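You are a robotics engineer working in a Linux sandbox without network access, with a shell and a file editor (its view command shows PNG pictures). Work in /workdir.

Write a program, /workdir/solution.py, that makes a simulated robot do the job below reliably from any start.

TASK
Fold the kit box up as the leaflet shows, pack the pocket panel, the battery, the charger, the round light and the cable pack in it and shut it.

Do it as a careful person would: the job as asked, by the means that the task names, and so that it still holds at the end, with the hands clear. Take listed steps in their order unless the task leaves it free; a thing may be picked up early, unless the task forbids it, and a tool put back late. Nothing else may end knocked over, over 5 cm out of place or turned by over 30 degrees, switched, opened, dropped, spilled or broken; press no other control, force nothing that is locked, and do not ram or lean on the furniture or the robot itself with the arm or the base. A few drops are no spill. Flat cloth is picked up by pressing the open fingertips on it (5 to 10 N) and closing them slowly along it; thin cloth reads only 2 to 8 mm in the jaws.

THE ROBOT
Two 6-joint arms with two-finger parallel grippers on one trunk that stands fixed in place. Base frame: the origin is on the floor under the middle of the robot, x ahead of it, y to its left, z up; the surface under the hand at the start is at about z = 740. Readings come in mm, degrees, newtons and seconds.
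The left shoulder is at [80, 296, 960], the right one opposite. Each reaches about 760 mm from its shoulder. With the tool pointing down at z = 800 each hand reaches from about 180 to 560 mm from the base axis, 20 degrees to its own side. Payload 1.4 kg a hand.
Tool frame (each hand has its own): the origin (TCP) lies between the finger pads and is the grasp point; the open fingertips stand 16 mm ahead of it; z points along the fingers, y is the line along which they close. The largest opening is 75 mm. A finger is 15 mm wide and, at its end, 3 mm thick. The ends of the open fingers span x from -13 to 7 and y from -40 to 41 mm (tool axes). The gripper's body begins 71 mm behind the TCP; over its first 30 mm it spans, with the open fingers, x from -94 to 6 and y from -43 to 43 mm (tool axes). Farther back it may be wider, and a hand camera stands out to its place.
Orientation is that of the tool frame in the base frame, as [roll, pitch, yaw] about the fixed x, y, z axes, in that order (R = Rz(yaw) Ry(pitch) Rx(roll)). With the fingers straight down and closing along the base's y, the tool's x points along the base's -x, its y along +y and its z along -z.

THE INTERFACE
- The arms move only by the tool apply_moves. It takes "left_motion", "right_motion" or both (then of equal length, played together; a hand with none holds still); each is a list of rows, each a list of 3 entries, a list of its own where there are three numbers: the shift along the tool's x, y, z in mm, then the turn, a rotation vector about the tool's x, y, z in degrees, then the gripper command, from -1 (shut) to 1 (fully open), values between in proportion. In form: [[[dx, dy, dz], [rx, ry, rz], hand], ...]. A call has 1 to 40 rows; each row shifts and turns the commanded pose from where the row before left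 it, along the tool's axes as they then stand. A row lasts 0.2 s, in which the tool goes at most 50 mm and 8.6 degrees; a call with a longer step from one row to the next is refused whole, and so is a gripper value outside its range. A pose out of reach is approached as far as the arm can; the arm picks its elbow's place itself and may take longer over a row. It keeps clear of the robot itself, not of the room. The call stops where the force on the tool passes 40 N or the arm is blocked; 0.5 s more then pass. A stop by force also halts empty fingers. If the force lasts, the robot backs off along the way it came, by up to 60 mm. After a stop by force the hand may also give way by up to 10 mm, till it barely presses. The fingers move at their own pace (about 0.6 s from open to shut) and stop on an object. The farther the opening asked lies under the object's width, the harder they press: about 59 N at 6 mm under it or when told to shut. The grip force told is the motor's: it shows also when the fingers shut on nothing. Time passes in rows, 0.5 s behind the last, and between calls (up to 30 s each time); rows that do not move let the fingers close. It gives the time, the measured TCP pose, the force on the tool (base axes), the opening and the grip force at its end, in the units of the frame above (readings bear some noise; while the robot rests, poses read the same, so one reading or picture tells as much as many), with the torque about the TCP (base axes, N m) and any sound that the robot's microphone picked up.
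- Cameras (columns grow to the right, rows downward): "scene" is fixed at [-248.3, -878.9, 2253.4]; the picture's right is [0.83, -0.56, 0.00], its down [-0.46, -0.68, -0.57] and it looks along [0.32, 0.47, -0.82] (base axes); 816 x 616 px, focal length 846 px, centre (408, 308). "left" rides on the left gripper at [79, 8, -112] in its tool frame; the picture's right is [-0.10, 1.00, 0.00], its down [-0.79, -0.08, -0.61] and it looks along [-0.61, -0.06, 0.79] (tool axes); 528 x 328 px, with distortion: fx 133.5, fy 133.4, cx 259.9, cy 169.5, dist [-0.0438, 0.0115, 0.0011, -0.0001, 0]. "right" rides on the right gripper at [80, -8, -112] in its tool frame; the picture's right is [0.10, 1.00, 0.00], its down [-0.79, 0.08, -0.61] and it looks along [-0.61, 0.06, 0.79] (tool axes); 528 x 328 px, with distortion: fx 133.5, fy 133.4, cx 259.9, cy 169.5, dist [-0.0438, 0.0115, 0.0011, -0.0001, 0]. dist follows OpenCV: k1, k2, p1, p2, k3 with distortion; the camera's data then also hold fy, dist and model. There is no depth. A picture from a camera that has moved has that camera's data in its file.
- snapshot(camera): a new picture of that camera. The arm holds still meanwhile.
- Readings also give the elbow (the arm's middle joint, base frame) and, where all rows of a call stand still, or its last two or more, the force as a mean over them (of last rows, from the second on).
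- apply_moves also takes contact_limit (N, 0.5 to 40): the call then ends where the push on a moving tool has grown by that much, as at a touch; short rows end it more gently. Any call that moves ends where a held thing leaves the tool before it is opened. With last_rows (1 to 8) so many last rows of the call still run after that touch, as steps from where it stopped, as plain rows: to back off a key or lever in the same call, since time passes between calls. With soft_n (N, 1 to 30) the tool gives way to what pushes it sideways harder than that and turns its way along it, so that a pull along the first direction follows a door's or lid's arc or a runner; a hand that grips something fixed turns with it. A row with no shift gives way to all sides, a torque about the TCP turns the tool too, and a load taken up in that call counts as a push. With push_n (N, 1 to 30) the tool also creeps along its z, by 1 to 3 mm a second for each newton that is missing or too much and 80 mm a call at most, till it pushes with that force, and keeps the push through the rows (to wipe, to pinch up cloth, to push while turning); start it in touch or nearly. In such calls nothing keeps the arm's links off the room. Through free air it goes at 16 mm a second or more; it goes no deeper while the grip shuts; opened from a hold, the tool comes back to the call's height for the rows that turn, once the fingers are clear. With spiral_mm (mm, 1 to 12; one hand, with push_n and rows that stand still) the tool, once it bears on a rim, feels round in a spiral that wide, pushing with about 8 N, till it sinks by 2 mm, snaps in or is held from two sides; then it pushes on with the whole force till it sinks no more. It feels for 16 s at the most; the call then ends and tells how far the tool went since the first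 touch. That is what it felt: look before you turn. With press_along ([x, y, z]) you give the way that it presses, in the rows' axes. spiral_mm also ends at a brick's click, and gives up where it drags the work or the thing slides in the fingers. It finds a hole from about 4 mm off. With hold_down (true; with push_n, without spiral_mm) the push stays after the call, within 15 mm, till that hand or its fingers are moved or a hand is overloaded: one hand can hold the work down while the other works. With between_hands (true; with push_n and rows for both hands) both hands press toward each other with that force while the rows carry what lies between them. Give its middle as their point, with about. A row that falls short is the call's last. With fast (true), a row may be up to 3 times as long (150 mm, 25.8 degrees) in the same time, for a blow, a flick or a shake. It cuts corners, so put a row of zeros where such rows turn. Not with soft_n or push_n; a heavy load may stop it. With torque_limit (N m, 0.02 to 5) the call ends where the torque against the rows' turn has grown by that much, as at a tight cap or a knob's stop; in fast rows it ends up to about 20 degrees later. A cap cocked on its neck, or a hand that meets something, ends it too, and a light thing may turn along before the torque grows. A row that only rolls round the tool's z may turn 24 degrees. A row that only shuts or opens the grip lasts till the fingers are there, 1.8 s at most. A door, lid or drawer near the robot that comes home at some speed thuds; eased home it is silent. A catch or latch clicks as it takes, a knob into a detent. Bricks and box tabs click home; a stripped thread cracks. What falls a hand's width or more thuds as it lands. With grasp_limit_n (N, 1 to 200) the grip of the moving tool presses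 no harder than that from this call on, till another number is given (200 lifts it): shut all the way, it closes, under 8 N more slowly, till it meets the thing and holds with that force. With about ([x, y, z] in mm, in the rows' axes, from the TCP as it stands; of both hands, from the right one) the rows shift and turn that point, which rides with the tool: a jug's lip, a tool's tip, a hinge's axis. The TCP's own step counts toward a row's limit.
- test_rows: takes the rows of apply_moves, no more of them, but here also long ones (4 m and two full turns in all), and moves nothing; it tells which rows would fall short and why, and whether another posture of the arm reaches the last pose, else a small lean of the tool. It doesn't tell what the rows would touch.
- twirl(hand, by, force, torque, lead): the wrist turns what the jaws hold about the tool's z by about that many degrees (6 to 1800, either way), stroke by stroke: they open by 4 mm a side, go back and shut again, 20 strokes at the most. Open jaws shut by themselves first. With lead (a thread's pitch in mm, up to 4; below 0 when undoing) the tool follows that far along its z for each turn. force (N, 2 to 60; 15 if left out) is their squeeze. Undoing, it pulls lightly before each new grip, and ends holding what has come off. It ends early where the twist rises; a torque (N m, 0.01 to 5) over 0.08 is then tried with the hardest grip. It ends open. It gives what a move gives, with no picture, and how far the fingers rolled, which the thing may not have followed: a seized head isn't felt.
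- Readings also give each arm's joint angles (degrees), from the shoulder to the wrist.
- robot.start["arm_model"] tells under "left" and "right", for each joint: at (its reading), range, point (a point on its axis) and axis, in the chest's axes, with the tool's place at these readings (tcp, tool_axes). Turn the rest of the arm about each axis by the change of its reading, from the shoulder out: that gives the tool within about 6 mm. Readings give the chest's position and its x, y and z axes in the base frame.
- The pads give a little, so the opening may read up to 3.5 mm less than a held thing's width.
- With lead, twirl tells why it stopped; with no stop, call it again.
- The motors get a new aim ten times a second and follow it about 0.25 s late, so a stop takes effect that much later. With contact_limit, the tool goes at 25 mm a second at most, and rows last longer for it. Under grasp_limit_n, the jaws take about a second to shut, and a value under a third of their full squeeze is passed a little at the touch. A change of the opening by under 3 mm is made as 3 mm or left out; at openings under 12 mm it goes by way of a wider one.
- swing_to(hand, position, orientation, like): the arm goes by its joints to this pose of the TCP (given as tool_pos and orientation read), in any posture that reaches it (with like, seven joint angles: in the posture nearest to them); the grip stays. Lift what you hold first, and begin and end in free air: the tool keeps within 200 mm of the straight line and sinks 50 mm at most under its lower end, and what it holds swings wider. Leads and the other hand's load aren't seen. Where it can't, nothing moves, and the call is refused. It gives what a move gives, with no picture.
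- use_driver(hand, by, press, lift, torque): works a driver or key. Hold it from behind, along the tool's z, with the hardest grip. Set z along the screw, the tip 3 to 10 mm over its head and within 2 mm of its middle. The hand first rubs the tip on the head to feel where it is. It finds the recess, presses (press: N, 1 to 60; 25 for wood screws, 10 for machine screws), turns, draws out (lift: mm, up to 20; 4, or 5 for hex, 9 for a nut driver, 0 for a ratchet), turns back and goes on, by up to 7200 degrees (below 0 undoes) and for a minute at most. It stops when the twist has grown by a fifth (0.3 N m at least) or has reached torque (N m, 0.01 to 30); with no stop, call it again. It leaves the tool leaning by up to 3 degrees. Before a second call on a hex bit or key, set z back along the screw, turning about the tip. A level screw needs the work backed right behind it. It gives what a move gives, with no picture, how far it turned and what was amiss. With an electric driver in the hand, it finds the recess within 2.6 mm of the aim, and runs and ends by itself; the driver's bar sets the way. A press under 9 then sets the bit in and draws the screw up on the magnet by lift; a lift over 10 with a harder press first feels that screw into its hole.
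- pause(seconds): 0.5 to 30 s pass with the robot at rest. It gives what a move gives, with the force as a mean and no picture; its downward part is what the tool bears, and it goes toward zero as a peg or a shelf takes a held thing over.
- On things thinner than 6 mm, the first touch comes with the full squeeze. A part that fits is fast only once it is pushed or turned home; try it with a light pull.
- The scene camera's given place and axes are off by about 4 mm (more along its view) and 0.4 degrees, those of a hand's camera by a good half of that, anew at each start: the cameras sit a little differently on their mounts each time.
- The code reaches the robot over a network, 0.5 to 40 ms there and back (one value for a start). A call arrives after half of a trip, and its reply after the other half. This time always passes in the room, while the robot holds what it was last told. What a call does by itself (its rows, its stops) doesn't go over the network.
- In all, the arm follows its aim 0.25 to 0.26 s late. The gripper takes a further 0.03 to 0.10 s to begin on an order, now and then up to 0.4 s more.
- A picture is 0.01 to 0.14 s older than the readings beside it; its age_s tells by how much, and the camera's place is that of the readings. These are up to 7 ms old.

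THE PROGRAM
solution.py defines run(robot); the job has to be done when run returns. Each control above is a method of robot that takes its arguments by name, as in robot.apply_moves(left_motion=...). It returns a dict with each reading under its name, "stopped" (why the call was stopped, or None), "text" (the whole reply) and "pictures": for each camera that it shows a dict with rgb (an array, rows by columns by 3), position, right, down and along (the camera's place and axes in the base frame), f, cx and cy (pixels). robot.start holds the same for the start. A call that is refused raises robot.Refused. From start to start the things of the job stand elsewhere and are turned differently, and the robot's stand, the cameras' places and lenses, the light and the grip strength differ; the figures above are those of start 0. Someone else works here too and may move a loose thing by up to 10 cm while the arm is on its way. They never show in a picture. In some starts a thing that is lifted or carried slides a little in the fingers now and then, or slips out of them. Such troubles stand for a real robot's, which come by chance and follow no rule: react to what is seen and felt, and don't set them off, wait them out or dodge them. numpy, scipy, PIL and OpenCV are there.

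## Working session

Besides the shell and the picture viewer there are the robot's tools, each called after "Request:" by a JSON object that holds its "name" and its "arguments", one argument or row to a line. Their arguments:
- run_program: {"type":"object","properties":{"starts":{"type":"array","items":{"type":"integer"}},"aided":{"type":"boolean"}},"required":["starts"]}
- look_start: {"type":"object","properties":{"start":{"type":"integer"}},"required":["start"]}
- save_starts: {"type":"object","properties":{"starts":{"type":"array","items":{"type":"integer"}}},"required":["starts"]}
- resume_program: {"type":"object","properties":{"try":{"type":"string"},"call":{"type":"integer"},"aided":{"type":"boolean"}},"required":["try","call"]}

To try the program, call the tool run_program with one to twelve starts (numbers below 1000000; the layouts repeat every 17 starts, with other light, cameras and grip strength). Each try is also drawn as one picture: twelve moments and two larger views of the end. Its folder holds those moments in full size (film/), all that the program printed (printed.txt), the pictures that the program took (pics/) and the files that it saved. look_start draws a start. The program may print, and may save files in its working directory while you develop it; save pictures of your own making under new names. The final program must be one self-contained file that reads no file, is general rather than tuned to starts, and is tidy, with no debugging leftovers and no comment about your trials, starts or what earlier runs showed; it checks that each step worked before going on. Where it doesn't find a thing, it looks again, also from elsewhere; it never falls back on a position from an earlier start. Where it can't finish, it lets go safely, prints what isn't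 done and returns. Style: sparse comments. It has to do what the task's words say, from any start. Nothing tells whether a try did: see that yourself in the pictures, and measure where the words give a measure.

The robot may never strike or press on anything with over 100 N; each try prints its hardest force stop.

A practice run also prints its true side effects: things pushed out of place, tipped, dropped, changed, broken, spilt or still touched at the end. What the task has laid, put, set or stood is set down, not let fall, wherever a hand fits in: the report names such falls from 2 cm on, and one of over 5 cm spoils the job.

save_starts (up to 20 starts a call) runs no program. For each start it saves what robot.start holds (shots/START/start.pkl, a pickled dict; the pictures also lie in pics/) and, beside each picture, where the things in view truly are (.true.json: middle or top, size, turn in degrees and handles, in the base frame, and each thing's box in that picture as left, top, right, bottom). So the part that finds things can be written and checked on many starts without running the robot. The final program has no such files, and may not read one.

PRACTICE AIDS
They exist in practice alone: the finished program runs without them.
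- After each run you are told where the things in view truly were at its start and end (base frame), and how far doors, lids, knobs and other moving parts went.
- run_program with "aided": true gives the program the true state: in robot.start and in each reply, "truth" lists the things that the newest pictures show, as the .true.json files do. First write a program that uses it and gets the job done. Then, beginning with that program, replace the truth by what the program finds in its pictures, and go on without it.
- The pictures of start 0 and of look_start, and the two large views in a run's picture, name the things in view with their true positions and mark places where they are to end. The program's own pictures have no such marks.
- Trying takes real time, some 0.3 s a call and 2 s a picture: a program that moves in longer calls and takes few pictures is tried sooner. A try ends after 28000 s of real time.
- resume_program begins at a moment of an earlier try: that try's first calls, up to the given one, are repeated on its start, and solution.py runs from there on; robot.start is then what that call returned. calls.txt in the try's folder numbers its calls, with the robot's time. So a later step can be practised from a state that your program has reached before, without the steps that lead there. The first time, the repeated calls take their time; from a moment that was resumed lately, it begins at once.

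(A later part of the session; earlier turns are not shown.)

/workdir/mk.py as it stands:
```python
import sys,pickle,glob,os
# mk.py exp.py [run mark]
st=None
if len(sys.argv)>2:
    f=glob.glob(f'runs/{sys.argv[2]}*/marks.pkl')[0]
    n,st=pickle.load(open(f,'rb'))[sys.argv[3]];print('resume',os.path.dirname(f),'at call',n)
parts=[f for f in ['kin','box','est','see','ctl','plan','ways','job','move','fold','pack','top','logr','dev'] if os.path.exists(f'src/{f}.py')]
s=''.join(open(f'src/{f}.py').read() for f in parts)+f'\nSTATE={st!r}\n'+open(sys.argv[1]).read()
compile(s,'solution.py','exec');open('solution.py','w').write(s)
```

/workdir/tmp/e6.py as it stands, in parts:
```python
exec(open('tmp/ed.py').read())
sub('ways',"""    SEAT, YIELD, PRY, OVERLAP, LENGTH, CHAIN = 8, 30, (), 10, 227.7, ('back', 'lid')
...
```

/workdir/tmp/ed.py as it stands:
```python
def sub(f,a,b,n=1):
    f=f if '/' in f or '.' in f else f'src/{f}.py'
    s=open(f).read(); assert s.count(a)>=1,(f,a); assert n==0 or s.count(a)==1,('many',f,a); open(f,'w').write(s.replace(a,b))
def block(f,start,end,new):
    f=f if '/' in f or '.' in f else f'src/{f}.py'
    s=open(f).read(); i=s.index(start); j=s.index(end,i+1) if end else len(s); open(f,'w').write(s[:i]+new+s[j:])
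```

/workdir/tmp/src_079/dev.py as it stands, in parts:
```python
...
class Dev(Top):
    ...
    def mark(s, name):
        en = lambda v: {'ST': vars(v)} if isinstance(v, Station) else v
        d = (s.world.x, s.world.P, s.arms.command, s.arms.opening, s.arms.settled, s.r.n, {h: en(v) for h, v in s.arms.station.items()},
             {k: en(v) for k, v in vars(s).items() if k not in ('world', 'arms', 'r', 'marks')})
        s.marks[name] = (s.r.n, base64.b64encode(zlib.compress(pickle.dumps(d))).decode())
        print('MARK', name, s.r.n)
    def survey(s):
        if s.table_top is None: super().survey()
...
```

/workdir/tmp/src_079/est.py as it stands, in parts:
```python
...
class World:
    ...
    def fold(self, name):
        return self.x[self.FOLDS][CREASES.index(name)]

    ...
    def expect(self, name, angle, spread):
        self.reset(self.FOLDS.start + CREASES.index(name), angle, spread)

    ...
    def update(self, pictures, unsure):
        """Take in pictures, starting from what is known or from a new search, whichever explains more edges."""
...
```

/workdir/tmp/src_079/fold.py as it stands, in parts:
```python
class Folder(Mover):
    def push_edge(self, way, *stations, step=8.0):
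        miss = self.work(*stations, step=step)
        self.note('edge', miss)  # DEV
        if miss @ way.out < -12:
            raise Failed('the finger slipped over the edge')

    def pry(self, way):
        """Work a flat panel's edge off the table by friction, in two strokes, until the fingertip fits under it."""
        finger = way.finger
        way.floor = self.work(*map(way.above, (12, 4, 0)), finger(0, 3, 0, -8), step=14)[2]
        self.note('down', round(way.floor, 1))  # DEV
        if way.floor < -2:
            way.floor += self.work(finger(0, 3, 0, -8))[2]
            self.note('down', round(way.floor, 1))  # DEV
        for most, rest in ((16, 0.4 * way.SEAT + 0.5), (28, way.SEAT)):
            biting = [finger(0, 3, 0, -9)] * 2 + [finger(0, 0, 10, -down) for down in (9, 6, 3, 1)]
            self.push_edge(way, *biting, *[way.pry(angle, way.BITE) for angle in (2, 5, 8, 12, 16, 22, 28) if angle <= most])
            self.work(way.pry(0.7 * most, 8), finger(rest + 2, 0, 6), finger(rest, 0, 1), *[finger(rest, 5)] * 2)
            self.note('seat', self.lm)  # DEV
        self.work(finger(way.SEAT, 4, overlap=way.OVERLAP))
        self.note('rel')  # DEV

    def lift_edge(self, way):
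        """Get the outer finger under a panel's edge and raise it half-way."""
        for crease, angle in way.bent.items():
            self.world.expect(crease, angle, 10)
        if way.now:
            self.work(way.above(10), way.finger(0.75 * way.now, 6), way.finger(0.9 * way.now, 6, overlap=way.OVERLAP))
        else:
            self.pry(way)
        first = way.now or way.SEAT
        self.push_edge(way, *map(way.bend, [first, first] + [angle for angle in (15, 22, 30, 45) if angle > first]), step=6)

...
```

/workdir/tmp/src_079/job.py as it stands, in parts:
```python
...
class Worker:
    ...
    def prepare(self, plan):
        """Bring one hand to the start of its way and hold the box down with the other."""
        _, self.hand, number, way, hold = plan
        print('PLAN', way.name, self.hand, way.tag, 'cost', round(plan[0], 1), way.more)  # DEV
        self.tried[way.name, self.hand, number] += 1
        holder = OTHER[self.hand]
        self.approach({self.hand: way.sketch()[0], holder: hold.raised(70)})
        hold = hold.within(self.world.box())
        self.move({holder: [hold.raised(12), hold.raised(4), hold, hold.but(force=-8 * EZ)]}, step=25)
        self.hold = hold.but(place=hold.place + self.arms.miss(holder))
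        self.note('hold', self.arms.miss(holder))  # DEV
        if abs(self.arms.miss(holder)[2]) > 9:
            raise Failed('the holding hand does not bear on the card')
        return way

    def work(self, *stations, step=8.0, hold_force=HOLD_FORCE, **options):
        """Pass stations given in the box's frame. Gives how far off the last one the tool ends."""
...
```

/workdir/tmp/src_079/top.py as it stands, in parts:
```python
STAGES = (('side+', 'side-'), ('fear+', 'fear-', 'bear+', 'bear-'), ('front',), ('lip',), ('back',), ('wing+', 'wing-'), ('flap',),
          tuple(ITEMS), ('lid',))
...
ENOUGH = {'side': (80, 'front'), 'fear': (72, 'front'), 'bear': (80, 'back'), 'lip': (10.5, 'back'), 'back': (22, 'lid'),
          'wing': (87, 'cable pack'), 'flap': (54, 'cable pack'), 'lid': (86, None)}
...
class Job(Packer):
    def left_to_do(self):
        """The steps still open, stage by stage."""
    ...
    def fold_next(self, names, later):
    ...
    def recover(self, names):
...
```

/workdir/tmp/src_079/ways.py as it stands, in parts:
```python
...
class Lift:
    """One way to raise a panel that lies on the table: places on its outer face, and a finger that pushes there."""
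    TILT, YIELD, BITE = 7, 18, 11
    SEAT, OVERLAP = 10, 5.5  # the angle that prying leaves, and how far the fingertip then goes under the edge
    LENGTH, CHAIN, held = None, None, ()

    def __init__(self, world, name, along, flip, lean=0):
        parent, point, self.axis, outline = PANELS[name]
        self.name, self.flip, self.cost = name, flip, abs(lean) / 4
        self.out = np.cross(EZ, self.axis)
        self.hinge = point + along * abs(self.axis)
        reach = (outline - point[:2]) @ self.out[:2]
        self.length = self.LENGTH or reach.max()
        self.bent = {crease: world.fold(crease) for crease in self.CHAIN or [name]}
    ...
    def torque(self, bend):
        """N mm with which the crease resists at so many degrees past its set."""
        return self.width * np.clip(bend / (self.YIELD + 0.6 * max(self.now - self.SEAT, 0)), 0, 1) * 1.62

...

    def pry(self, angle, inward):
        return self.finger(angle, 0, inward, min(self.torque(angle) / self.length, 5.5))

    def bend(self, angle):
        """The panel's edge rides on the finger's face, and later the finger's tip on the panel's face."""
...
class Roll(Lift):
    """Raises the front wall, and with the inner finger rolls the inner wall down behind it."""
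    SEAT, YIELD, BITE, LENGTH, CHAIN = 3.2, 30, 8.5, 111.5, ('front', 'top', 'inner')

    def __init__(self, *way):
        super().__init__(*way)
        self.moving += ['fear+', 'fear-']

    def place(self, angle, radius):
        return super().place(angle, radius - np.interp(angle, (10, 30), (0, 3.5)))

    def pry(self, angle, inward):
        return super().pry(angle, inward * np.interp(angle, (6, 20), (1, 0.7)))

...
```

```bash
cd /workdir && cat exp/toflap.py exp/all.py tmp/ed.py; cat > tmp/e.py <<'EOF'
exec(open('tmp/ed.py').read())
block('src/fold.py', '    def pry(self, way):', '    def lift_edge', '''    def pry(self, way):
        """Lift a flat panel's edge by friction, so far that it stays high enough for the fingertip to fit under it."""
        finger, bite = way.finger, way.BITE * min(0.9 + self.tried[way.name] / 10, 1.2)
        way.floor = self.work(*map(way.above, (12, 4, 0)), finger(0, 3, 0, -8), step=14)[2]
        self.note('down', round(way.floor, 1))  # DEV
        if way.floor < -2:
            way.floor += self.work(finger(0, 3, 0, -8))[2]
            self.note('down', round(way.floor, 1))  # DEV
        biting = [finger(0, 3, 0, -9)] * 2 + [finger(0, 0, 10, -down) for down in (9, 6, 3, 1)]
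        self.push_edge(way, *biting, *[way.pry(angle, bite) for angle in (2, 5, 8, 12, 16, 22, 29)])
        self.work(way.pry(20, 8), finger(way.SEAT + 2, 0, 6), finger(way.SEAT, 0, 1), *[finger(way.SEAT, 5)] * 2,
                  finger(way.SEAT, 4, overlap=way.OVERLAP))
        self.note('seat', self.lm)  # DEV

''')
sub('src/job.py', "        self.tried[way.name, self.hand, number] += 1\n", "        self.tried.update([way.name, (way.name, self.hand, number)])\n")
sub('src/ways.py', "TILT, YIELD, BITE = 7, 18, 11", "TILT, YIELD, BITE = 7, 18, 13")
sub('src/ways.py', "        return self.finger(angle, 0, inward, min(self.torque(angle) / self.length, 5.5))", "        return self.finger(angle, 0, inward * np.interp(angle, *self.BITING), min(self.torque(angle) / self.length, 5.5))")
sub('src/ways.py', "    LENGTH, CHAIN, held = None, None, ()\n", "    BITING = (2, 10, 18, 29), (0.8, 1, 1, 0.9)  # the share of the bite that each angle takes\n    LENGTH, CHAIN, held = None, None, ()\n")
sub('src/ways.py', """    def pry(self, angle, inward):
        return super().pry(angle, inward * np.interp(angle, (6, 20), (1, 0.7)))

""", "")
sub('src/ways.py', "('front', 'top', 'inner')\n\n    def __init__", "('front', 'top', 'inner')\n    BITING = (6, 20), (1, 0.7)\n\n    def __init__")
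EOF
python3 tmp/e.py; diff -r tmp/src_079 src | head -80
```

```text
def main(d):
    global STAGES
    STAGES = STAGES[:7]
    d.do()
def main(d):
    d.do()

def sub(f,a,b,n=1):
    f=f if '/' in f or '.' in f else f'src/{f}.py'
    s=open(f).read(); assert s.count(a)>=1,(f,a); assert n==0 or s.count(a)==1,('many',f,a); open(f,'w').write(s.replace(a,b))
def block(f,start,end,new):
    f=f if '/' in f or '.' in f else f'src/{f}.py'
    s=open(f).read(); i=s.index(start); j=s.index(end,i+1) if end else len(s); open(f,'w').write(s[:i]+new+s[j:])
diff -r tmp/src_079/fold.py src/fold.py
11,12c11,12
<         """Work a flat panel's edge off the table by friction, in two strokes, until the fingertip fits under it."""
<         finger = way.finger
---
>         """Lift a flat panel's edge by friction, so far that it stays high enough for the fingertip to fit under it."""
>         finger, bite = way.finger, way.BITE * min(0.9 + self.tried[way.name] / 10, 1.2)
18,24c18,22
<         for most, rest in ((16, 0.4 * way.SEAT + 0.5), (28, way.SEAT)):
<             biting = [finger(0, 3, 0, -9)] * 2 + [finger(0, 0, 10, -down) for down in (9, 6, 3, 1)]
<             self.push_edge(way, *biting, *[way.pry(angle, way.BITE) for angle in (2, 5, 8, 12, 16, 22, 28) if angle <= most])
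<             self.work(way.pry(0.7 * most, 8), finger(rest + 2, 0, 6), finger(rest, 0, 1), *[finger(rest, 5)] * 2)
<             self.note('seat', self.lm)  # DEV
<         self.work(finger(way.SEAT, 4, overlap=way.OVERLAP))
<         self.note('rel')  # DEV
---
>         biting = [finger(0, 3, 0, -9)] * 2 + [finger(0, 0, 10, -down) for down in (9, 6, 3, 1)]
>         self.push_edge(way, *biting, *[way.pry(angle, bite) for angle in (2, 5, 8, 12, 16, 22, 29)])
>         self.work(way.pry(20, 8), finger(way.SEAT + 2, 0, 6), finger(way.SEAT, 0, 1), *[finger(way.SEAT, 5)] * 2,
>                   finger(way.SEAT, 4, overlap=way.OVERLAP))
>         self.note('seat', self.lm)  # DEV
diff -r tmp/src_079/job.py src/job.py
142c142
<         self.tried[way.name, self.hand, number] += 1
---
>         self.tried.update([way.name, (way.name, self.hand, number)])
diff -r tmp/src_079/ways.py src/ways.py
24c24
<     TILT, YIELD, BITE = 7, 18, 11
---
>     TILT, YIELD, BITE = 7, 18, 13
25a26
>     BITING = (2, 10, 18, 29), (0.8, 1, 1, 0.9)  # the share of the bite that each angle takes
63c64
<         return self.finger(angle, 0, inward, min(self.torque(angle) / self.length, 5.5))
---
>         return self.finger(angle, 0, inward * np.interp(angle, *self.BITING), min(self.torque(angle) / self.length, 5.5))
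87a89
>     BITING = (6, 20), (1, 0.7)
95,97d96
< 
<     def pry(self, angle, inward):
<         return super().pry(angle, inward * np.interp(angle, (6, 20), (1, 0.7)))
```

```bash
cd /workdir && cat > exp/pry3.py <<'EOF'
def main(d):
    global STAGES
    d.survey(); d.mark('cal')
    def short(way):
        d.lift_edge(way)
        d.work(way.finger(20, 8))
        d.world.expect(way.name, 20, 8); d.finished.add(way.name)
    d.fold_side = short
    ENOUGH['side'] = (12, 'front')
    later = STAGES[1:]
    for names in (['side+', 'side-'], ['lip']):
        for _ in range(5):
            todo = [n for n in names if any(n in s for s in d.left_to_do())]
            if not todo: break
            try: d.fold_next(todo, later if 'lip' not in todo else later[3:])
            except Failed as e:
                print('Trying again, as', e); d.recover(todo)
EOF
python3 mk.py exp/pry3.py; cat > tmp/prys.sh <<'EOF'
for r in runs/$1*; do echo -n == $r; grep -E "PLAN (side|front|flap .* \[)| down | edge | seat |Trying|FAILED|Error" $r/out.txt | sed -E 's/ +/ /g; s/#[0-9]+ //; s/ w7.//; s/ flip.*//; s/F \[[^]]*\]//' | awk '/PLAN/{printf "\n"} {printf "%s|", $0}' | sed -E 's/[0-9]+s //g; s/\[ /[/g; s/ +/ /g; s/\.([] ])/\1/g' | cut -c1-${2:-240}; echo; done
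EOF
```

```text
(no output)
```

Request:
{"name": "run_program", "arguments": {
  "starts": [120,121,123,124,127,82,85,128],
  "aided": true
}}

```text
start 120: the program ran to its end; ended at 93 s after 44 calls; force stops 0; side effects: none; picture: runs/082_start120/film.png
truly, at the start (base frame, mm): kit box middle [459.0, 45.0, 741.0], turned 162.0 degrees; pocket panel middle [685.0, -296.0, 748.0], turned -27.0 degrees; kit box inside top [459.0, 43.0, 743.0], turned 162.0 degrees; battery middle [478.0, -503.0, 749.0], turned 75.0 degrees; charger middle [672.0, 298.0, 749.0], turned 32.0 degrees; round light middle [517.0, 392.0, 749.0], turned 165.0 degrees; cable pack middle [565.0, 468.0, 749.0], turned 86.0 degrees; kit box right front ear middle [375.0, 197.0, 741.0], turned to -0.0 degrees (shut 90.0, open 0.0); kit box right side middle [338.0, 85.0, 741.0], turned to 0.0 degrees (shut 90.0, open 0.0); kit box front wall middle [497.0, 157.0, 741.0], turned to -0.0 degrees (shut 90.0, open 0.0); kit box wall top middle [506.0, 186.0, 741.0], turned to -0.0 degrees (shut 90.0, open 0.0); kit box inner wall middle [515.0, 213.0, 741.0], turned to -0.0 degrees (shut 90.0, open 0.0); kit box lid flap middle [352.0, -278.0, 741.0], turned to 0.0 degrees (shut 90.0, open 0.0); kit box right back ear middle [301.0, -26.0, 741.0], turned to 0.0 degrees (shut 90.0, open 0.0); kit box back wall middle [422.0, -67.0, 741.0], turned to -0.0 degrees (shut 90.0, open 0.0); kit box left front ear middle [618.0, 116.0, 741.0], turned to -0.0 degrees (shut 90.0, open 0.0)
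truly, at the end (base frame, mm): kit box middle [460.0, 45.0, 741.0], turned 161.0 degrees; pocket panel middle [685.0, -296.0, 748.0], turned -27.0 degrees; kit box inside top [459.0, 43.0, 743.0], turned 161.0 degrees; battery middle [478.0, -503.0, 749.0], turned 75.0 degrees; charger middle [672.0, 298.0, 749.0], turned 32.0 degrees; round light middle [517.0, 392.0, 749.0], turned 165.0 degrees; cable pack middle [565.0, 468.0, 749.0], turned 86.0 degrees; kit box right side middle [340.0, 86.0, 749.0], turned to 17.2 degrees (shut 90.0, open 0.0); kit box right front ear middle [377.0, 197.0, 749.0], turned to -0.0 degrees (shut 90.0, open 0.0); kit box back wall middle [422.0, -67.0, 742.0], turned to 0.1 degrees (shut 90.0, open 0.0); kit box left side middle [581.0, 4.0, 742.0], turned to 0.1 degrees (shut 90.0, open 0.0); kit box left back ear middle [543.0, -107.0, 742.0], turned to 0.1 degrees (shut 90.0, open 0.0); kit box right back ear middle [302.0, -26.0, 749.0], turned to 0.0 degrees (shut 90.0, open 0.0); kit box front wall middle [498.0, 157.0, 742.0], turned to 0.1 degrees (shut 90.0, open 0.0); kit box wall top middle [507.0, 185.0, 742.0], turned to -0.0 degrees (shut 90.0, open 0.0); kit box left front ear middle [619.0, 115.0, 742.0], turned to -0.0 degrees (shut 90.0, open 0.0)
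truly, parts that move: kit box right front ear turns from 90 (shut) to 0 (open) degrees: -0 at the start, -0 to -0 on the way, -0 at the end; kit box right side turns from 90 (shut) to 0 (open) degrees: 0 at the start, 0 to 42.6 on the way, 17.2 at the end; kit box front wall turns from 90 (shut) to 0 (open) degrees: -0 at the start, -0 to 0.1 on the way, 0.1 at the end; kit box wall top turns from 90 (shut) to 0 (open) degrees: -0 at the start, -0 to -0 on the way, -0 at the end; kit box inner wall turns from 90 (shut) to 0 (open) degrees: -0 at the start, -0 to -0 on the way, -0 at the end; kit box lid flap turns from 90 (shut) to 0 (open) degrees: 0 at the start, 0 to 0 on the way, -0 at the end; kit box right back ear turns from 90 (shut) to 0 (open) degrees: 0 at the start, 0 to 0 on the way, 0 at the end; kit box back wall turns from 90 (shut) to 0 (open) degrees: -0 at the start, -0 to 0.1 on the way, 0.1 at the end

start 121: the program ran to its end; ended at 87 s after 41 calls; force stops 0; side effects: none; picture: runs/082_start121/film.png
truly, at the start (base frame, mm): kit box middle [449.0, 128.0, 741.0], turned -172.0 degrees; pocket panel middle [702.0, -287.0, 748.0], turned 114.0 degrees; kit box inside top [449.0, 126.0, 743.0], turned -172.0 degrees; battery middle [467.0, -313.0, 749.0], turned 8.0 degrees; charger middle [600.0, 473.0, 749.0], turned 151.0 degrees; round light middle [467.0, 512.0, 749.0], turned 149.0 degrees; cable pack middle [373.0, 399.0, 749.0], turned -176.0 degrees; kit box right back ear middle [337.0, -6.0, 741.0], turned to 0.0 degrees (shut 90.0, open 0.0); kit box right lid wing middle [363.0, -121.0, 741.0], turned to 0.0 degrees (shut 90.0, open 0.0); kit box right side middle [322.0, 111.0, 741.0],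 turned to 0.0 degrees (shut 90.0, open 0.0); kit box back wall middle [464.0, 11.0, 741.0], turned to -0.0 degrees (shut 90.0, open 0.0); kit box lid middle [480.0, -101.0, 741.0], turned to 0.0 degrees (shut 90.0, open 0.0); kit box right front ear middle [306.0, 227.0, 741.0], turned to -0.0 degrees (shut 90.0, open 0.0); kit box lid flap middle [494.0, -209.0, 741.0], turned to 0.0 degrees (shut 90.0, open 0.0); kit box left back ear middle [591.0, 29.0, 741.0], turned to 0.0 degrees (shut 90.0, open 0.0); kit box front wall middle [433.0, 245.0, 741.0], turned to -0.0 degrees (shut 90.0, open 0.0)
truly, at the end (base frame, mm): kit box middle [430.0, 81.0, 741.0], turned -156.0 degrees; pocket panel middle [702.0, -287.0, 748.0], turned 114.0 degrees; kit box inside top [431.0, 80.0, 743.0], turned -156.0 degrees; battery middle [467.0, -313.0, 749.0], turned 8.0 degrees; charger middle [600.0, 473.0, 749.0], turned 151.0 degrees; round light middle [467.0, 512.0, 749.0], turned 149.0 degrees; cable pack middle [373.0, 399.0, 749.0], turned -176.0 degrees; kit box left front ear middle [498.0, 241.0, 747.0], turned to 0.0 degrees (shut 90.0, open 0.0); kit box left side middle [546.0, 133.0, 747.0], turned to 12.3 degrees (shut 90.0, open 0.0); kit box right side middle [313.0, 29.0, 742.0], turned to 0.1 degrees (shut 90.0, open 0.0); kit box right front ear middle [265.0, 136.0, 742.0], turned to 0.0 degrees (shut 90.0, open 0.0); kit box front wall middle [382.0, 189.0, 742.0], turned to 0.0 degrees (shut 90.0, open 0.0); kit box wall top middle [370.0, 217.0, 742.0], turned to -0.0 degrees (shut 90.0, open 0.0); kit box right back ear middle [361.0, -78.0, 742.0], turned to 0.0 degrees (shut 90.0, open 0.0); kit box inner wall middle [358.0, 243.0, 742.0],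 turned to -0.0 degrees (shut 90.0, open 0.0); kit box back wall middle [478.0, -27.0, 742.0], turned to 0.0 degrees (shut 90.0, open 0.0)
truly, parts that move: kit box right back ear turns from 90 (shut) to 0 (open) degrees: 0 at the start, 0 to 0 on the way, 0 at the end; kit box right lid wing turns from 90 (shut) to 0 (open) degrees: 0 at the start, 0 to 0.2 on the way, 0.2 at the end; kit box right side turns from 90 (shut) to 0 (open) degrees: 0 at the start, 0 to 0.1 on the way, 0.1 at the end; kit box back wall turns from 90 (shut) to 0 (open) degrees: -0 at the start, -0 to -0 on the way, 0 at the end; kit box lid turns from 90 (shut) to 0 (open) degrees: 0 at the start, 0 to 0 on the way, 0 at the end; kit box right front ear turns from 90 (shut) to 0 (open) degrees: -0 at the start, -0 to -0 on the way, 0 at the end; kit box lid flap turns from 90 (shut) to 0 (open) degrees: 0 at the start, 0 to 0.2 on the way, 0.2 at the end; kit box left back ear turns from 90 (shut) to 0 (open) degrees: 0 at the start, 0 to 0 on the way, 0 at the end

start 123: the program ran to its end; ended at 104 s after 46 calls; force stops 0; side effects: none; picture: runs/082_start123/film.png
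truly, at the start (base frame, mm): kit box middle [428.0, -20.0, 741.0], turned -171.0 degrees; pocket panel middle [430.0, -478.0, 748.0], turned -140.0 degrees; kit box inside top [428.0, -21.0, 743.0], turned -171.0 degrees; battery middle [280.0, -438.0, 749.0], turned -90.0 degrees; charger middle [295.0, 359.0, 749.0], turned -55.0 degrees; round light middle [485.0, 368.0, 749.0], turned 6.0 degrees; cable pack middle [512.0, 265.0, 749.0], turned 176.0 degrees; kit box inner wall middle [401.0, 156.0, 741.0], turned to -0.0 degrees (shut 90.0, open 0.0); kit box wall top middle [406.0, 127.0, 741.0], turned to -0.0 degrees (shut 90.0, open 0.0); kit box front wall middle [410.0, 97.0, 741.0], turned to -0.0 degrees (shut 90.0, open 0.0); kit box right front ear middle [284.0, 78.0, 741.0], turned to -0.0 degrees (shut 90.0, open 0.0); kit box left front ear middle [537.0, 115.0, 741.0], turned to -0.0 degrees (shut 90.0, open 0.0); kit box right side middle [301.0, -39.0, 741.0], turned to 0.0 degrees (shut 90.0, open 0.0); kit box right back ear middle [319.0, -155.0, 741.0], turned to 0.0 degrees (shut 90.0, open 0.0); kit box left side middle [555.0, -1.0, 741.0], turned to 0.0 degrees (shut 90.0, open 0.0); kit box back wall middle [445.0, -137.0, 741.0], turned to -0.0 degrees (shut 90.0, open 0.0)
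truly, at the end (base frame, mm): kit box middle [428.0, -18.0, 741.0], turned -173.0 degrees; pocket panel middle [430.0, -478.0, 748.0], turned -140.0 degrees; kit box inside top [428.0, -20.0, 743.0], turned -173.0 degrees; battery middle [280.0, -438.0, 749.0], turned -90.0 degrees; charger middle [295.0, 359.0, 749.0], turned -55.0 degrees; round light middle [485.0, 368.0, 749.0], turned 6.0 degrees; cable pack middle [512.0, 265.0, 749.0], turned 176.0 degrees; kit box right front ear middle [287.0, 82.0, 750.0], turned to -0.0 degrees (shut 90.0, open 0.0); kit box right side middle [302.0, -34.0, 750.0], turned to 18.1 degrees (shut 90.0, open 0.0); kit box left side middle [555.0, -2.0, 742.0], turned to 0.2 degrees (shut 90.0, open 0.0); kit box back wall middle [443.0, -135.0, 742.0], turned to 0.0 degrees (shut 90.0, open 0.0); kit box left back ear middle [570.0, -118.0, 742.0], turned to 0.1 degrees (shut 90.0, open 0.0); kit box front wall middle [412.0, 99.0, 742.0], turned to 0.3 degrees (shut 90.0, open 0.0); kit box left front ear middle [539.0, 115.0, 742.0], turned to 0.9 degrees (shut 90.0, open 0.0); kit box wall top middle [409.0, 129.0, 742.0], turned to -0.1 degrees (shut 90.0, open 0.0); kit box inner wall middle [405.0, 158.0, 742.0], turned to -0.0 degrees (shut 90.0, open 0.0)
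truly, parts that move: kit box inner wall turns from 90 (shut) to 0 (open) degrees: -0 at the start, -0 to -0 on the way, -0 at the end; kit box wall top turns from 90 (shut) to 0 (open) degrees: -0 at the start, -0.1 to -0 on the way, -0.1 at the end; kit box front wall turns from 90 (shut) to 0 (open) degrees: -0 at the start, -0 to 0.3 on the way, 0.3 at the end; kit box right front ear turns from 90 (shut) to 0 (open) degrees: -0 at the start, -0 to -0 on the way, -0 at the end; kit box left front ear turns from 90 (shut) to 0 (open) degrees: -0 at the start, -0 to 0.9 on the way, 0.9 at the end; kit box right side turns from 90 (shut) to 0 (open) degrees: 0 at the start, 0 to 43.5 on the way, 18.1 at the end; kit box right back ear turns from 90 (shut) to 0 (open) degrees: 0 at the start, 0 to 0.1 on the way, 0.1 at the end; kit box left side turns from 90 (shut) to 0 (open) degrees: 0 at the start, 0 to 0.2 on the way, 0.2 at the end

start 124: the program ran to its end; ended at 117 s after 44 calls; force stops 1, the hardest at 40 N; side effects: none; picture: runs/082_start124/film.png
truly, at the start (base frame, mm): kit box middle [312.0, -6.0, 741.0], turned -177.0 degrees; pocket panel middle [521.0, -407.0, 748.0], turned -94.0 degrees; kit box inside top [312.0, -8.0, 743.0], turned -177.0 degrees; battery middle [522.0, -518.0, 749.0], turned -165.0 degrees; charger middle [213.0, 313.0, 749.0], turned -4.0 degrees; round light middle [395.0, 323.0, 749.0], turned -27.0 degrees; cable pack middle [290.0, 366.0, 749.0], turned -3.0 degrees; kit box inner wall middle [303.0, 171.0, 741.0], turned to -0.0 degrees (shut 90.0, open 0.0); kit box wall top middle [305.0, 142.0, 741.0], turned to -0.0 degrees (shut 90.0, open 0.0); kit box front wall middle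 [306.0, 112.0, 741.0], turned to -0.0 degrees (shut 90.0, open 0.0); kit box left front ear middle [434.0, 117.0, 741.0], turned to -0.0 degrees (shut 90.0, open 0.0); kit box lid flap middle [328.0, -346.0, 741.0], turned to 0.0 degrees (shut 90.0, open 0.0); kit box right front ear middle [178.0, 105.0, 741.0], turned to -0.0 degrees (shut 90.0, open 0.0); kit box left side middle [440.0, 0.0, 741.0], turned to 0.0 degrees (shut 90.0, open 0.0); kit box right side middle [184.0, -12.0, 741.0], turned to 0.0 degrees (shut 90.0, open 0.0); kit box right lid wing middle [205.0, -246.0, 741.0], turned to 0.0 degrees (shut 90.0, open 0.0)
truly, at the end (base frame, mm): kit box middle [308.0, -7.0, 742.0], turned -179.0 degrees; pocket panel middle [521.0, -407.0, 748.0], turned -94.0 degrees; kit box inside top [308.0, -8.0, 743.0], turned -179.0 degrees; battery middle [522.0, -518.0, 749.0], turned -165.0 degrees; charger middle [213.0, 313.0, 749.0], turned -4.0 degrees; round light middle [395.0, 323.0, 749.0], turned -27.0 degrees; cable pack middle [290.0, 366.0, 749.0], turned -3.0 degrees; kit box left back ear middle [438.0, -121.0, 748.0], turned to 0.1 degrees (shut 90.0, open 0.0); kit box left side middle [435.0, -3.0, 748.0], turned to 13.4 degrees (shut 90.0, open 0.0); kit box front wall middle [305.0, 112.0, 742.0], turned to 0.4 degrees (shut 90.0, open 0.0); kit box right side middle [179.0, -10.0, 742.0], turned to 0.3 degrees (shut 90.0, open 0.0); leaflet middle [588.0, -87.0, 873.0], turned -91.0 degrees; kit box wall top middle [304.0, 141.0, 742.0], turned to -0.1 degrees (shut 90.0, open 0.0); kit box right front ear middle [177.0, 108.0, 742.0], turned to 0.5 degrees (shut 90.0, open 0.0); kit box inner wall middle [303.0, 171.0, 742.0], turned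 to -0.0 degrees (shut 90.0, open 0.0); kit box back wall middle [311.0, -125.0, 742.0], turned to -0.0 degrees (shut 90.0, open 0.0)
truly, parts that move: kit box inner wall turns from 90 (shut) to 0 (open) degrees: -0 at the start, -0 to -0 on the way, -0 at the end; kit box wall top turns from 90 (shut) to 0 (open) degrees: -0 at the start, -0.1 to -0 on the way, -0.1 at the end; kit box front wall turns from 90 (shut) to 0 (open) degrees: -0 at the start, -0 to 0.4 on the way, 0.4 at the end; kit box left front ear turns from 90 (shut) to 0 (open) degrees: -0 at the start, -0 to 0.3 on the way, 0.3 at the end; kit box lid flap turns from 90 (shut) to 0 (open) degrees: 0 at the start, 0 to 0 on the way, 0 at the end; kit box right front ear turns from 90 (shut) to 0 (open) degrees: -0 at the start, -0 to 0.5 on the way, 0.5 at the end; kit box left side turns from 90 (shut) to 0 (open) degrees: 0 at the start, 0 to 36.4 on the way, 13.4 at the end; kit box right side turns from 90 (shut) to 0 (open) degrees: 0 at the start, 0 to 0.4 on the way, 0.3 at the end

start 127: the program ran to its end; ended at 101 s after 44 calls; force stops 0; side effects: none; picture: runs/082_start127/film.png
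truly, at the start (base frame, mm): kit box middle [371.0, 74.0, 741.0], turned 168.0 degrees; pocket panel middle [553.0, -254.0, 748.0], turned 26.0 degrees; kit box inside top [371.0, 72.0, 743.0], turned 168.0 degrees; battery middle [244.0, -333.0, 749.0], turned -162.0 degrees; charger middle [391.0, 332.0, 749.0], turned 163.0 degrees; round light middle [312.0, 352.0, 749.0], turned 153.0 degrees; cable pack middle [539.0, 414.0, 749.0], turned 32.0 degrees; kit box right front ear middle [271.0, 216.0, 741.0], turned to -0.0 degrees (shut 90.0, open 0.0); kit box lid flap middle [300.0, -258.0, 741.0], turned to 0.0 degrees (shut 90.0, open 0.0); kit box inner wall middle [409.0, 247.0, 741.0], turned to -0.0 degrees (shut 90.0, open 0.0); kit box wall top middle [403.0, 218.0, 741.0], turned to -0.0 degrees (shut 90.0, open 0.0); kit box front wall middle [396.0, 189.0, 741.0], turned to -0.0 degrees (shut 90.0, open 0.0); kit box right side middle [246.0, 101.0, 741.0], turned to 0.0 degrees (shut 90.0, open 0.0); kit box left lid wing middle [437.0, -181.0, 741.0], turned to 0.0 degrees (shut 90.0, open 0.0); kit box lid middle [322.0, -152.0, 741.0], turned to 0.0 degrees (shut 90.0, open 0.0); kit box left front ear middle [521.0, 161.0, 741.0], turned to -0.0 degrees (shut 90.0, open 0.0)
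truly, at the end (base frame, mm): kit box middle [376.0, 69.0, 741.0], turned 171.0 degrees; pocket panel middle [553.0, -254.0, 748.0], turned 26.0 degrees; kit box inside top [375.0, 67.0, 743.0], turned 171.0 degrees; battery middle [244.0, -333.0, 749.0], turned -162.0 degrees; charger middle [391.0, 332.0, 749.0], turned 163.0 degrees; round light middle [312.0, 352.0, 749.0], turned 153.0 degrees; kit box right side middle [250.0, 88.0, 749.0], turned to 15.9 degrees (shut 90.0, open 0.0); kit box left side middle [502.0, 49.0, 742.0], turned to 0.0 degrees (shut 90.0, open 0.0); kit box right back ear middle [232.0, -28.0, 749.0], turned to -0.0 degrees (shut 90.0, open 0.0); kit box front wall middle [394.0, 186.0, 742.0], turned to 0.0 degrees (shut 90.0, open 0.0); kit box left front ear middle [520.0, 165.0, 742.0], turned to 0.0 degrees (shut 90.0, open 0.0); kit box wall top middle [398.0, 215.0, 742.0], turned to -0.0 degrees (shut 90.0, open 0.0); kit box right front ear middle [268.0, 204.0, 749.0], turned to 0.0 degrees (shut 90.0, open 0.0); kit box inner wall middle [403.0, 244.0, 742.0], turned to -0.0 degrees (shut 90.0, open 0.0); kit box back wall middle [358.0, -48.0, 742.0], turned to 0.0 degrees (shut 90.0, open 0.0); kit box left back ear middle [484.0, -67.0, 742.0], turned to 0.0 degrees (shut 90.0, open 0.0)
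truly, parts that move: kit box right front ear turns from 90 (shut) to 0 (open) degrees: -0 at the start, -0 to -0 on the way, 0 at the end; kit box lid flap turns from 90 (shut) to 0 (open) degrees: 0 at the start, 0 to 0 on the way, -0 at the end; kit box inner wall turns from 90 (shut) to 0 (open) degrees: -0 at the start, -0 to -0 on the way, -0 at the end; kit box wall top turns from 90 (shut) to 0 (open) degrees: -0 at the start, -0 to -0 on the way, -0 at the end; kit box front wall turns from 90 (shut) to 0 (open) degrees: -0 at the start, -0 to -0 on the way, 0 at the end; kit box right side turns from 90 (shut) to 0 (open) degrees: 0 at the start, 0 to 40 on the way, 15.9 at the end; kit box left lid wing turns from 90 (shut) to 0 (open) degrees: 0 at the start, 0 to 0 on the way, 0 at the end; kit box lid turns from 90 (shut) to 0 (open) degrees: 0 at the start, 0 to 0 on the way, 0 at the end

start 82: the program ran to its end; ended at 69 s after 32 calls; force stops 0; side effects: none; picture: runs/082_start82/film.png
truly, at the start (base frame, mm): kit box middle [443.0, 36.0, 741.0], turned 146.0 degrees; pocket panel middle [530.0, -412.0, 748.0], turned 94.0 degrees; kit box inside top [442.0, 34.0, 743.0], turned 146.0 degrees; battery middle [319.0, -409.0, 749.0], turned -70.0 degrees; charger middle [325.0, 328.0, 749.0], turned -120.0 degrees; round light middle [556.0, 411.0, 749.0], turned -175.0 degrees; cable pack middle [603.0, 285.0, 749.0], turned 142.0 degrees; kit box right side middle [337.0, 108.0, 741.0], turned to 0.0 degrees (shut 90.0, open 0.0); kit box right front ear middle [404.0, 205.0, 741.0], turned to -0.0 degrees (shut 90.0, open 0.0); kit box lid flap middle [251.0, -244.0, 741.0], turned to 0.0 degrees (shut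 90.0, open 0.0); kit box right back ear middle [271.0, 11.0, 741.0], turned to 0.0 degrees (shut 90.0, open 0.0); kit box left lid wing middle [408.0, -224.0, 741.0], turned to 0.0 degrees (shut 90.0, open 0.0); kit box front wall middle [510.0, 133.0, 741.0], turned to -0.0 degrees (shut 90.0, open 0.0); kit box back wall middle [376.0, -62.0, 741.0], turned to -0.0 degrees (shut 90.0, open 0.0); kit box wall top middle [527.0, 158.0, 741.0], turned to -0.0 degrees (shut 90.0, open 0.0); kit box inner wall middle [544.0, 182.0, 741.0], turned to -0.0 degrees (shut 90.0, open 0.0)
truly, at the end (base frame, mm): kit box middle [443.0, 36.0, 741.0], turned 146.0 degrees; pocket panel middle [530.0, -412.0, 748.0], turned 94.0 degrees; kit box inside top [442.0, 34.0, 743.0], turned 146.0 degrees; battery middle [319.0, -409.0, 749.0], turned -70.0 degrees; charger middle [325.0, 328.0, 749.0], turned -120.0 degrees; round light middle [556.0, 411.0, 749.0], turned -175.0 degrees; cable pack middle [603.0, 285.0, 749.0], turned 142.0 degrees; kit box left back ear middle [482.0, -133.0, 746.0], turned to 0.0 degrees (shut 90.0, open 0.0); kit box left side middle [549.0, -36.0, 746.0], turned to 9.9 degrees (shut 90.0, open 0.0); kit box back wall middle [376.0, -62.0, 742.0], turned to 0.1 degrees (shut 90.0, open 0.0); kit box right back ear middle [271.0, 11.0, 742.0], turned to 0.1 degrees (shut 90.0, open 0.0); kit box right side middle [337.0, 108.0, 742.0], turned to 0.1 degrees (shut 90.0, open 0.0); kit box left lid wing middle [408.0, -224.0, 742.0], turned to -0.0 degrees (shut 90.0, open 0.0); kit box lid middle [312.0, -155.0, 742.0], turned to -0.1 degrees (shut 90.0, open 0.0); kit box right lid wing middle [213.0, -91.0, 742.0], turned to 0.0 degrees (shut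 90.0, open 0.0); kit box front wall middle [510.0, 133.0, 742.0], turned to 0.0 degrees (shut 90.0, open 0.0)
truly, parts that move: kit box right side turns from 90 (shut) to 0 (open) degrees: 0 at the start, 0 to 0.1 on the way, 0.1 at the end; kit box right front ear turns from 90 (shut) to 0 (open) degrees: -0 at the start, -0 to -0 on the way, -0 at the end; kit box lid flap turns from 90 (shut) to 0 (open) degrees: 0 at the start, 0 to 0 on the way, 0 at the end; kit box right back ear turns from 90 (shut) to 0 (open) degrees: 0 at the start, 0 to 0.1 on the way, 0.1 at the end; kit box left lid wing turns from 90 (shut) to 0 (open) degrees: 0 at the start, 0 to 0 on the way, -0 at the end; kit box front wall turns from 90 (shut) to 0 (open) degrees: -0 at the start, -0 to -0 on the way, 0 at the end; kit box back wall turns from 90 (shut) to 0 (open) degrees: -0 at the start, -0 to 0.1 on the way, 0.1 at the end; kit box wall top turns from 90 (shut) to 0 (open) degrees: -0 at the start, -0 to -0 on the way, -0 at the end

start 85: the program ran to its end; ended at 123 s after 56 calls; force stops 0; side effects: none; picture: runs/082_start85/film.png
truly, at the start (base frame, mm): kit box middle [368.0, 102.0, 741.0], turned 153.0 degrees; pocket panel middle [482.0, -249.0, 748.0], turned -173.0 degrees; kit box inside top [367.0, 101.0, 743.0], turned 153.0 degrees; battery middle [308.0, -423.0, 749.0], turned 58.0 degrees; charger middle [416.0, 481.0, 749.0], turned -90.0 degrees; round light middle [271.0, 492.0, 749.0], turned -163.0 degrees; cable pack middle [471.0, 375.0, 749.0], turned 19.0 degrees; kit box right front ear middle [308.0, 265.0, 741.0], turned to -0.0 degrees (shut 90.0, open 0.0); kit box inner wall middle [449.0, 260.0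, 741.0], turned to -0.0 degrees (shut 90.0, open 0.0); kit box wall top middle [436.0, 234.0, 741.0], turned to -0.0 degrees (shut 90.0, open 0.0); kit box front wall middle [422.0, 207.0, 741.0], turned to -0.0 degrees (shut 90.0, open 0.0); kit box right side middle [254.0, 161.0, 741.0], turned to 0.0 degrees (shut 90.0, open 0.0); kit box lid flap middle [212.0, -200.0, 741.0], turned to 0.0 degrees (shut 90.0, open 0.0); kit box left front ear middle [536.0, 148.0, 741.0], turned to -0.0 degrees (shut 90.0, open 0.0); kit box left lid wing middle [365.0, -160.0, 741.0], turned to 0.0 degrees (shut 90.0, open 0.0); kit box left side middle [482.0, 43.0, 741.0], turned to 0.0 degrees (shut 90.0, open 0.0)
truly, at the end (base frame, mm): kit box middle [379.0, 102.0, 741.0], turned 152.0 degrees; pocket panel middle [482.0, -249.0, 748.0], turned -173.0 degrees; kit box inside top [378.0, 101.0, 743.0], turned 152.0 degrees; battery middle [308.0, -423.0, 749.0], turned 58.0 degrees; charger middle [416.0, 481.0, 749.0], turned -90.0 degrees; round light middle [271.0, 492.0, 749.0], turned -163.0 degrees; cable pack middle [471.0, 375.0, 749.0], turned 19.0 degrees; kit box right side middle [267.0, 161.0, 750.0], turned to 17.9 degrees (shut 90.0, open 0.0); kit box left side middle [492.0, 42.0, 744.0], turned to 5.1 degrees (shut 90.0, open 0.0); kit box left back ear middle [437.0, -61.0, 744.0], turned to 0.0 degrees (shut 90.0, open 0.0); kit box back wall middle [324.0, -2.0, 742.0], turned to 0.1 degrees (shut 90.0, open 0.0); kit box right front ear middle [322.0, 265.0, 750.0], turned to -0.0 degrees (shut 90.0, open 0.0); kit box right back ear middle [212.0, 57.0, 750.0], turned to 0.2 degrees (shut 90.0, open 0.0); kit box left front ear middle [547.0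, 147.0, 744.0], turned to 0.1 degrees (shut 90.0, open 0.0); kit box front wall middle [434.0, 207.0, 742.0], turned to 0.2 degrees (shut 90.0, open 0.0); kit box wall top middle [448.0, 233.0, 742.0], turned to -0.0 degrees (shut 90.0, open 0.0)
truly, parts that move: kit box right front ear turns from 90 (shut) to 0 (open) degrees: -0 at the start, -0 to -0 on the way, -0 at the end; kit box inner wall turns from 90 (shut) to 0 (open) degrees: -0 at the start, -0 to -0 on the way, -0 at the end; kit box wall top turns from 90 (shut) to 0 (open) degrees: -0 at the start, -0 to -0 on the way, -0 at the end; kit box front wall turns from 90 (shut) to 0 (open) degrees: -0 at the start, -0 to 0.3 on the way, 0.2 at the end; kit box right side turns from 90 (shut) to 0 (open) degrees: 0 at the start, 0 to 43 on the way, 17.9 at the end; kit box lid flap turns from 90 (shut) to 0 (open) degrees: 0 at the start, 0 to 0 on the way, 0 at the end; kit box left front ear turns from 90 (shut) to 0 (open) degrees: -0 at the start, -0 to 0.2 on the way, 0.1 at the end; kit box left lid wing turns from 90 (shut) to 0 (open) degrees: 0 at the start, 0 to 0.2 on the way, 0.2 at the end

start 128: the program ran to its end; ended at 141 s after 65 calls; force stops 1, the hardest at 40 N; side effects: none; picture: runs/082_start128/film.png
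truly, at the start (base frame, mm): kit box middle [510.0, 133.0, 741.0], turned -176.0 degrees; pocket panel middle [695.0, -396.0, 748.0], turned -93.0 degrees; kit box inside top [510.0, 131.0, 743.0], turned -176.0 degrees; battery middle [415.0, -338.0, 749.0], turned 56.0 degrees; charger middle [569.0, 448.0, 749.0], turned -167.0 degrees; round light middle [387.0, 381.0, 749.0], turned 154.0 degrees; cable pack middle [665.0, 337.0, 749.0], turned -94.0 degrees; kit box right front ear middle [373.0, 240.0, 741.0], turned to -0.0 degrees (shut 90.0, open 0.0); kit box right side middle [382.0, 123.0, 741.0], turned to 0.0 degrees (shut 90.0, open 0.0); kit box front wall middle [501.0, 251.0, 741.0], turned to -0.0 degrees (shut 90.0, open 0.0); kit box wall top middle [499.0, 280.0, 741.0], turned to -0.0 degrees (shut 90.0, open 0.0); kit box inner wall middle [497.0, 310.0, 741.0], turned to -0.0 degrees (shut 90.0, open 0.0); kit box right back ear middle [391.0, 6.0, 741.0], turned to 0.0 degrees (shut 90.0, open 0.0); kit box back wall middle [518.0, 15.0, 741.0], turned to -0.0 degrees (shut 90.0, open 0.0); kit box left front ear middle [629.0, 259.0, 741.0], turned to -0.0 degrees (shut 90.0, open 0.0); kit box left side middle [638.0, 142.0, 741.0], turned to 0.0 degrees (shut 90.0, open 0.0)
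truly, at the end (base frame, mm): kit box middle [454.0, 101.0, 741.0], turned -159.0 degrees; pocket panel middle [695.0, -396.0, 748.0], turned -93.0 degrees; kit box inside top [455.0, 99.0, 743.0], turned -159.0 degrees; battery middle [415.0, -338.0, 749.0], turned 56.0 degrees; charger middle [569.0, 448.0, 749.0], turned -167.0 degrees; round light middle [387.0, 381.0, 749.0], turned 154.0 degrees; cable pack middle [665.0, 337.0, 749.0], turned -94.0 degrees; kit box right side middle [336.0, 55.0, 750.0], turned to 18.7 degrees (shut 90.0, open 0.0); kit box left side middle [574.0, 147.0, 742.0], turned to 0.3 degrees (shut 90.0, open 0.0); kit box right back ear middle [378.0, -54.0, 750.0], turned to 0.0 degrees (shut 90.0, open 0.0); kit box front wall middle [412.0, 211.0, 742.0], turned to 0.0 degrees (shut 90.0, open 0.0); kit box left front ear middle [531.0, 257.0, 742.0], turned to 0.0 degrees (shut 90.0, open 0.0); kit box wall top middle [401.0, 239.0, 742.0], turned to -0.0 degrees (shut 90.0, open 0.0); kit box inner wall middle [390.0, 267.0, 742.0], turned to -0.0 degrees (shut 90.0, open 0.0); kit box right front ear middle [294.0, 165.0, 750.0], turned to 0.0 degrees (shut 90.0, open 0.0); kit box back wall middle [497.0, -10.0, 741.0], turned to -0.0 degrees (shut 90.0, open 0.0)
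truly, parts that move: kit box right front ear turns from 90 (shut) to 0 (open) degrees: -0 at the start, -0 to 0.1 on the way, 0 at the end; kit box right side turns from 90 (shut) to 0 (open) degrees: 0 at the start, 0 to 44.7 on the way, 18.7 at the end; kit box front wall turns from 90 (shut) to 0 (open) degrees: -0 at the start, -0 to 0.1 on the way, 0 at the end; kit box wall top turns from 90 (shut) to 0 (open) degrees: -0 at the start, -0 to -0 on the way, -0 at the end; kit box inner wall turns from 90 (shut) to 0 (open) degrees: -0 at the start, -0 to -0 on the way, -0 at the end; kit box right back ear turns from 90 (shut) to 0 (open) degrees: 0 at the start, 0 to 0 on the way, 0 at the end; kit box back wall turns from 90 (shut) to 0 (open) degrees: -0 at the start, -0 to 0.1 on the way, -0 at the end; kit box left front ear turns from 90 (shut) to 0 (open) degrees: -0 at the start, -0 to -0 on the way, 0 at the end
```

```bash
cd /workdir; sh tmp/prys.sh 082
```

```text
== runs/082_start120
PLAN side- left [-101.5 0 ]|down 0.7 b459,45,-18 |edge [72.6 -8.1 14.9] b460,45,-18 rs=3 |Trying again, as the finger slipped over the edge|
PLAN side- left [-101.5 35 ]|down 0.3 b459,45,-18 |edge [0.4 5.4 0.1] b460,45,-19 rs=33 |seat [-1.5 0.4 0.9] b460,45,-19 rs=13 |edge [-1.8 1.6 0.4] b460,45,-19 rs=43 |AttributeError: Can't get local object 'main.<locals>.short'|

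== runs/082_start121
PLAN side+ left [101.5 70 ]|down 1.0 b430,81,24 |edge [2.9 -0.9 -5.4] b430,81,24 ls=22 |seat [0.7 -0.7 -0.3] b430,81,24 ls=8 |edge [6.5 -0.5 -2.8] b430,81,24 ls=34 |AttributeError: Can't get local object 'main.<locals>.short'|

== runs/082_start123
PLAN side- left [-101.5 35 ]|down -0.3 b428,-20,9 |edge [-2.3 0.8 -3.1] b429,-19,8 rs=25 |seat [0.3 1.5 1 ] b428,-19,8 rs=6 |edge [25.1 -5.2 -0.3] b428,-19,8 |Trying again, as the finger slipped over the edge|
PLAN side- left [-101.5 70 ]|down 0.3 b427,-17,8 |edge [3.3 0.5 -1.1] b428,-18,7 rs=36 |seat [-0.3 -1.2 0.5] b428,-18,7 rs=15 |edge [0.1 -3 -1.1] b428,-18,7 rs=44 |AttributeError: Can't get local object 'main.<locals>.short'|

== runs/082_start124
PLAN side+ left [101.5 70 ]|down -0.5 b312,-6,3 |Trying again, as a hand was held up|
PLAN side+ right [101.5 -70 ]|down -1.4 b312,-5,5 |edge [-5.3 -10.4 -5 ] b308,-6,1 ls=23 |seat [-0.7 -3.5 -0.2] b308,-6,1 ls=8 |edge [-3 -4.1 -2.8] b308,-6,1 ls=36 |AttributeError: Can't get local object 'main.<locals>.short'|

== runs/082_start127
PLAN side- right [-101.5 0 ]|down 0.2 b371,74,-12 |edge [48.2 0.1 0.5] b374,70,-10 rs=2 |Trying again, as the finger slipped over the edge|
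PLAN side- right [-101.5 -35 ]|down 0.4 b374,70,-10 |edge [2.1 -2 -1.3] b376,69,-9 rs=30 |seat [0.4 1.6 0.1] b376,69,-9 rs=11 |edge [-0.1 1.8 -0.9] b376,69,-9 rs=40 |AttributeError: Can't get local object 'main.<locals>.short'|

== runs/082_start128
PLAN side- right [-101.5 -70 ]|down -1.1 b459,102,21 |edge [67.3 6.9 11.7] b453,101,20 rs=6 |Trying again, as the finger slipped over the edge|
PLAN side- right [-101.5 -70 ]|down -0.2 b452,101,20 |Trying again, as a hand was held up|
PLAN side- right [-101.5 -35 ]|down -1.6 b454,102,21 |edge [4.1 -5.7 -0.4] b454,101,21 rs=34 |seat [3.9 -0.5 0.9] b454,101,21 rs=14 |edge [1.6 -1.5 1.8] b455,101,21 rs=45 |AttributeError: Can't get local object 'main.<locals>.short'|

== runs/082_start82
PLAN side+ right [101.5 -70 ]|down 1.6 b443,36,-34 |edge [2 0 -3.1] b443,36,-34 ls=23 |seat [1.5 1.8 0.6] b443,36,-34 ls=5 |edge [7.4 -1.5 -1.4] b443,36,-34 ls=31 |AttributeError: Can't get local object 'main.<locals>.short'|

== runs/082_start85
PLAN side+ right [101.5 -70 ]|down -1.0 b368,102,-27 |edge [-52.4 -10.9 -2.7] b379,101,-28 ls=5 |Trying again, as the finger slipped over the edge|
PLAN side- left [-101.5 70 ]|down 0.3 b383,101,-28 |edge [66.8 12.9 9.2] b380,101,-28 rs=5 |Trying again, as the finger slipped over the edge|
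PLAN side- left [-101.5 0 ]|down 0.2 b379,102,-28 |edge [0.9 -0.7 0.8] b379,102,-28 rs=35 |seat [-0.1 1 0.1] b379,102,-28 rs=14 |edge [-2.8 -0.2 -0.2] b379,102,-28 rs=43 |AttributeError: Can't get local object 'main.<locals>.short'|
```

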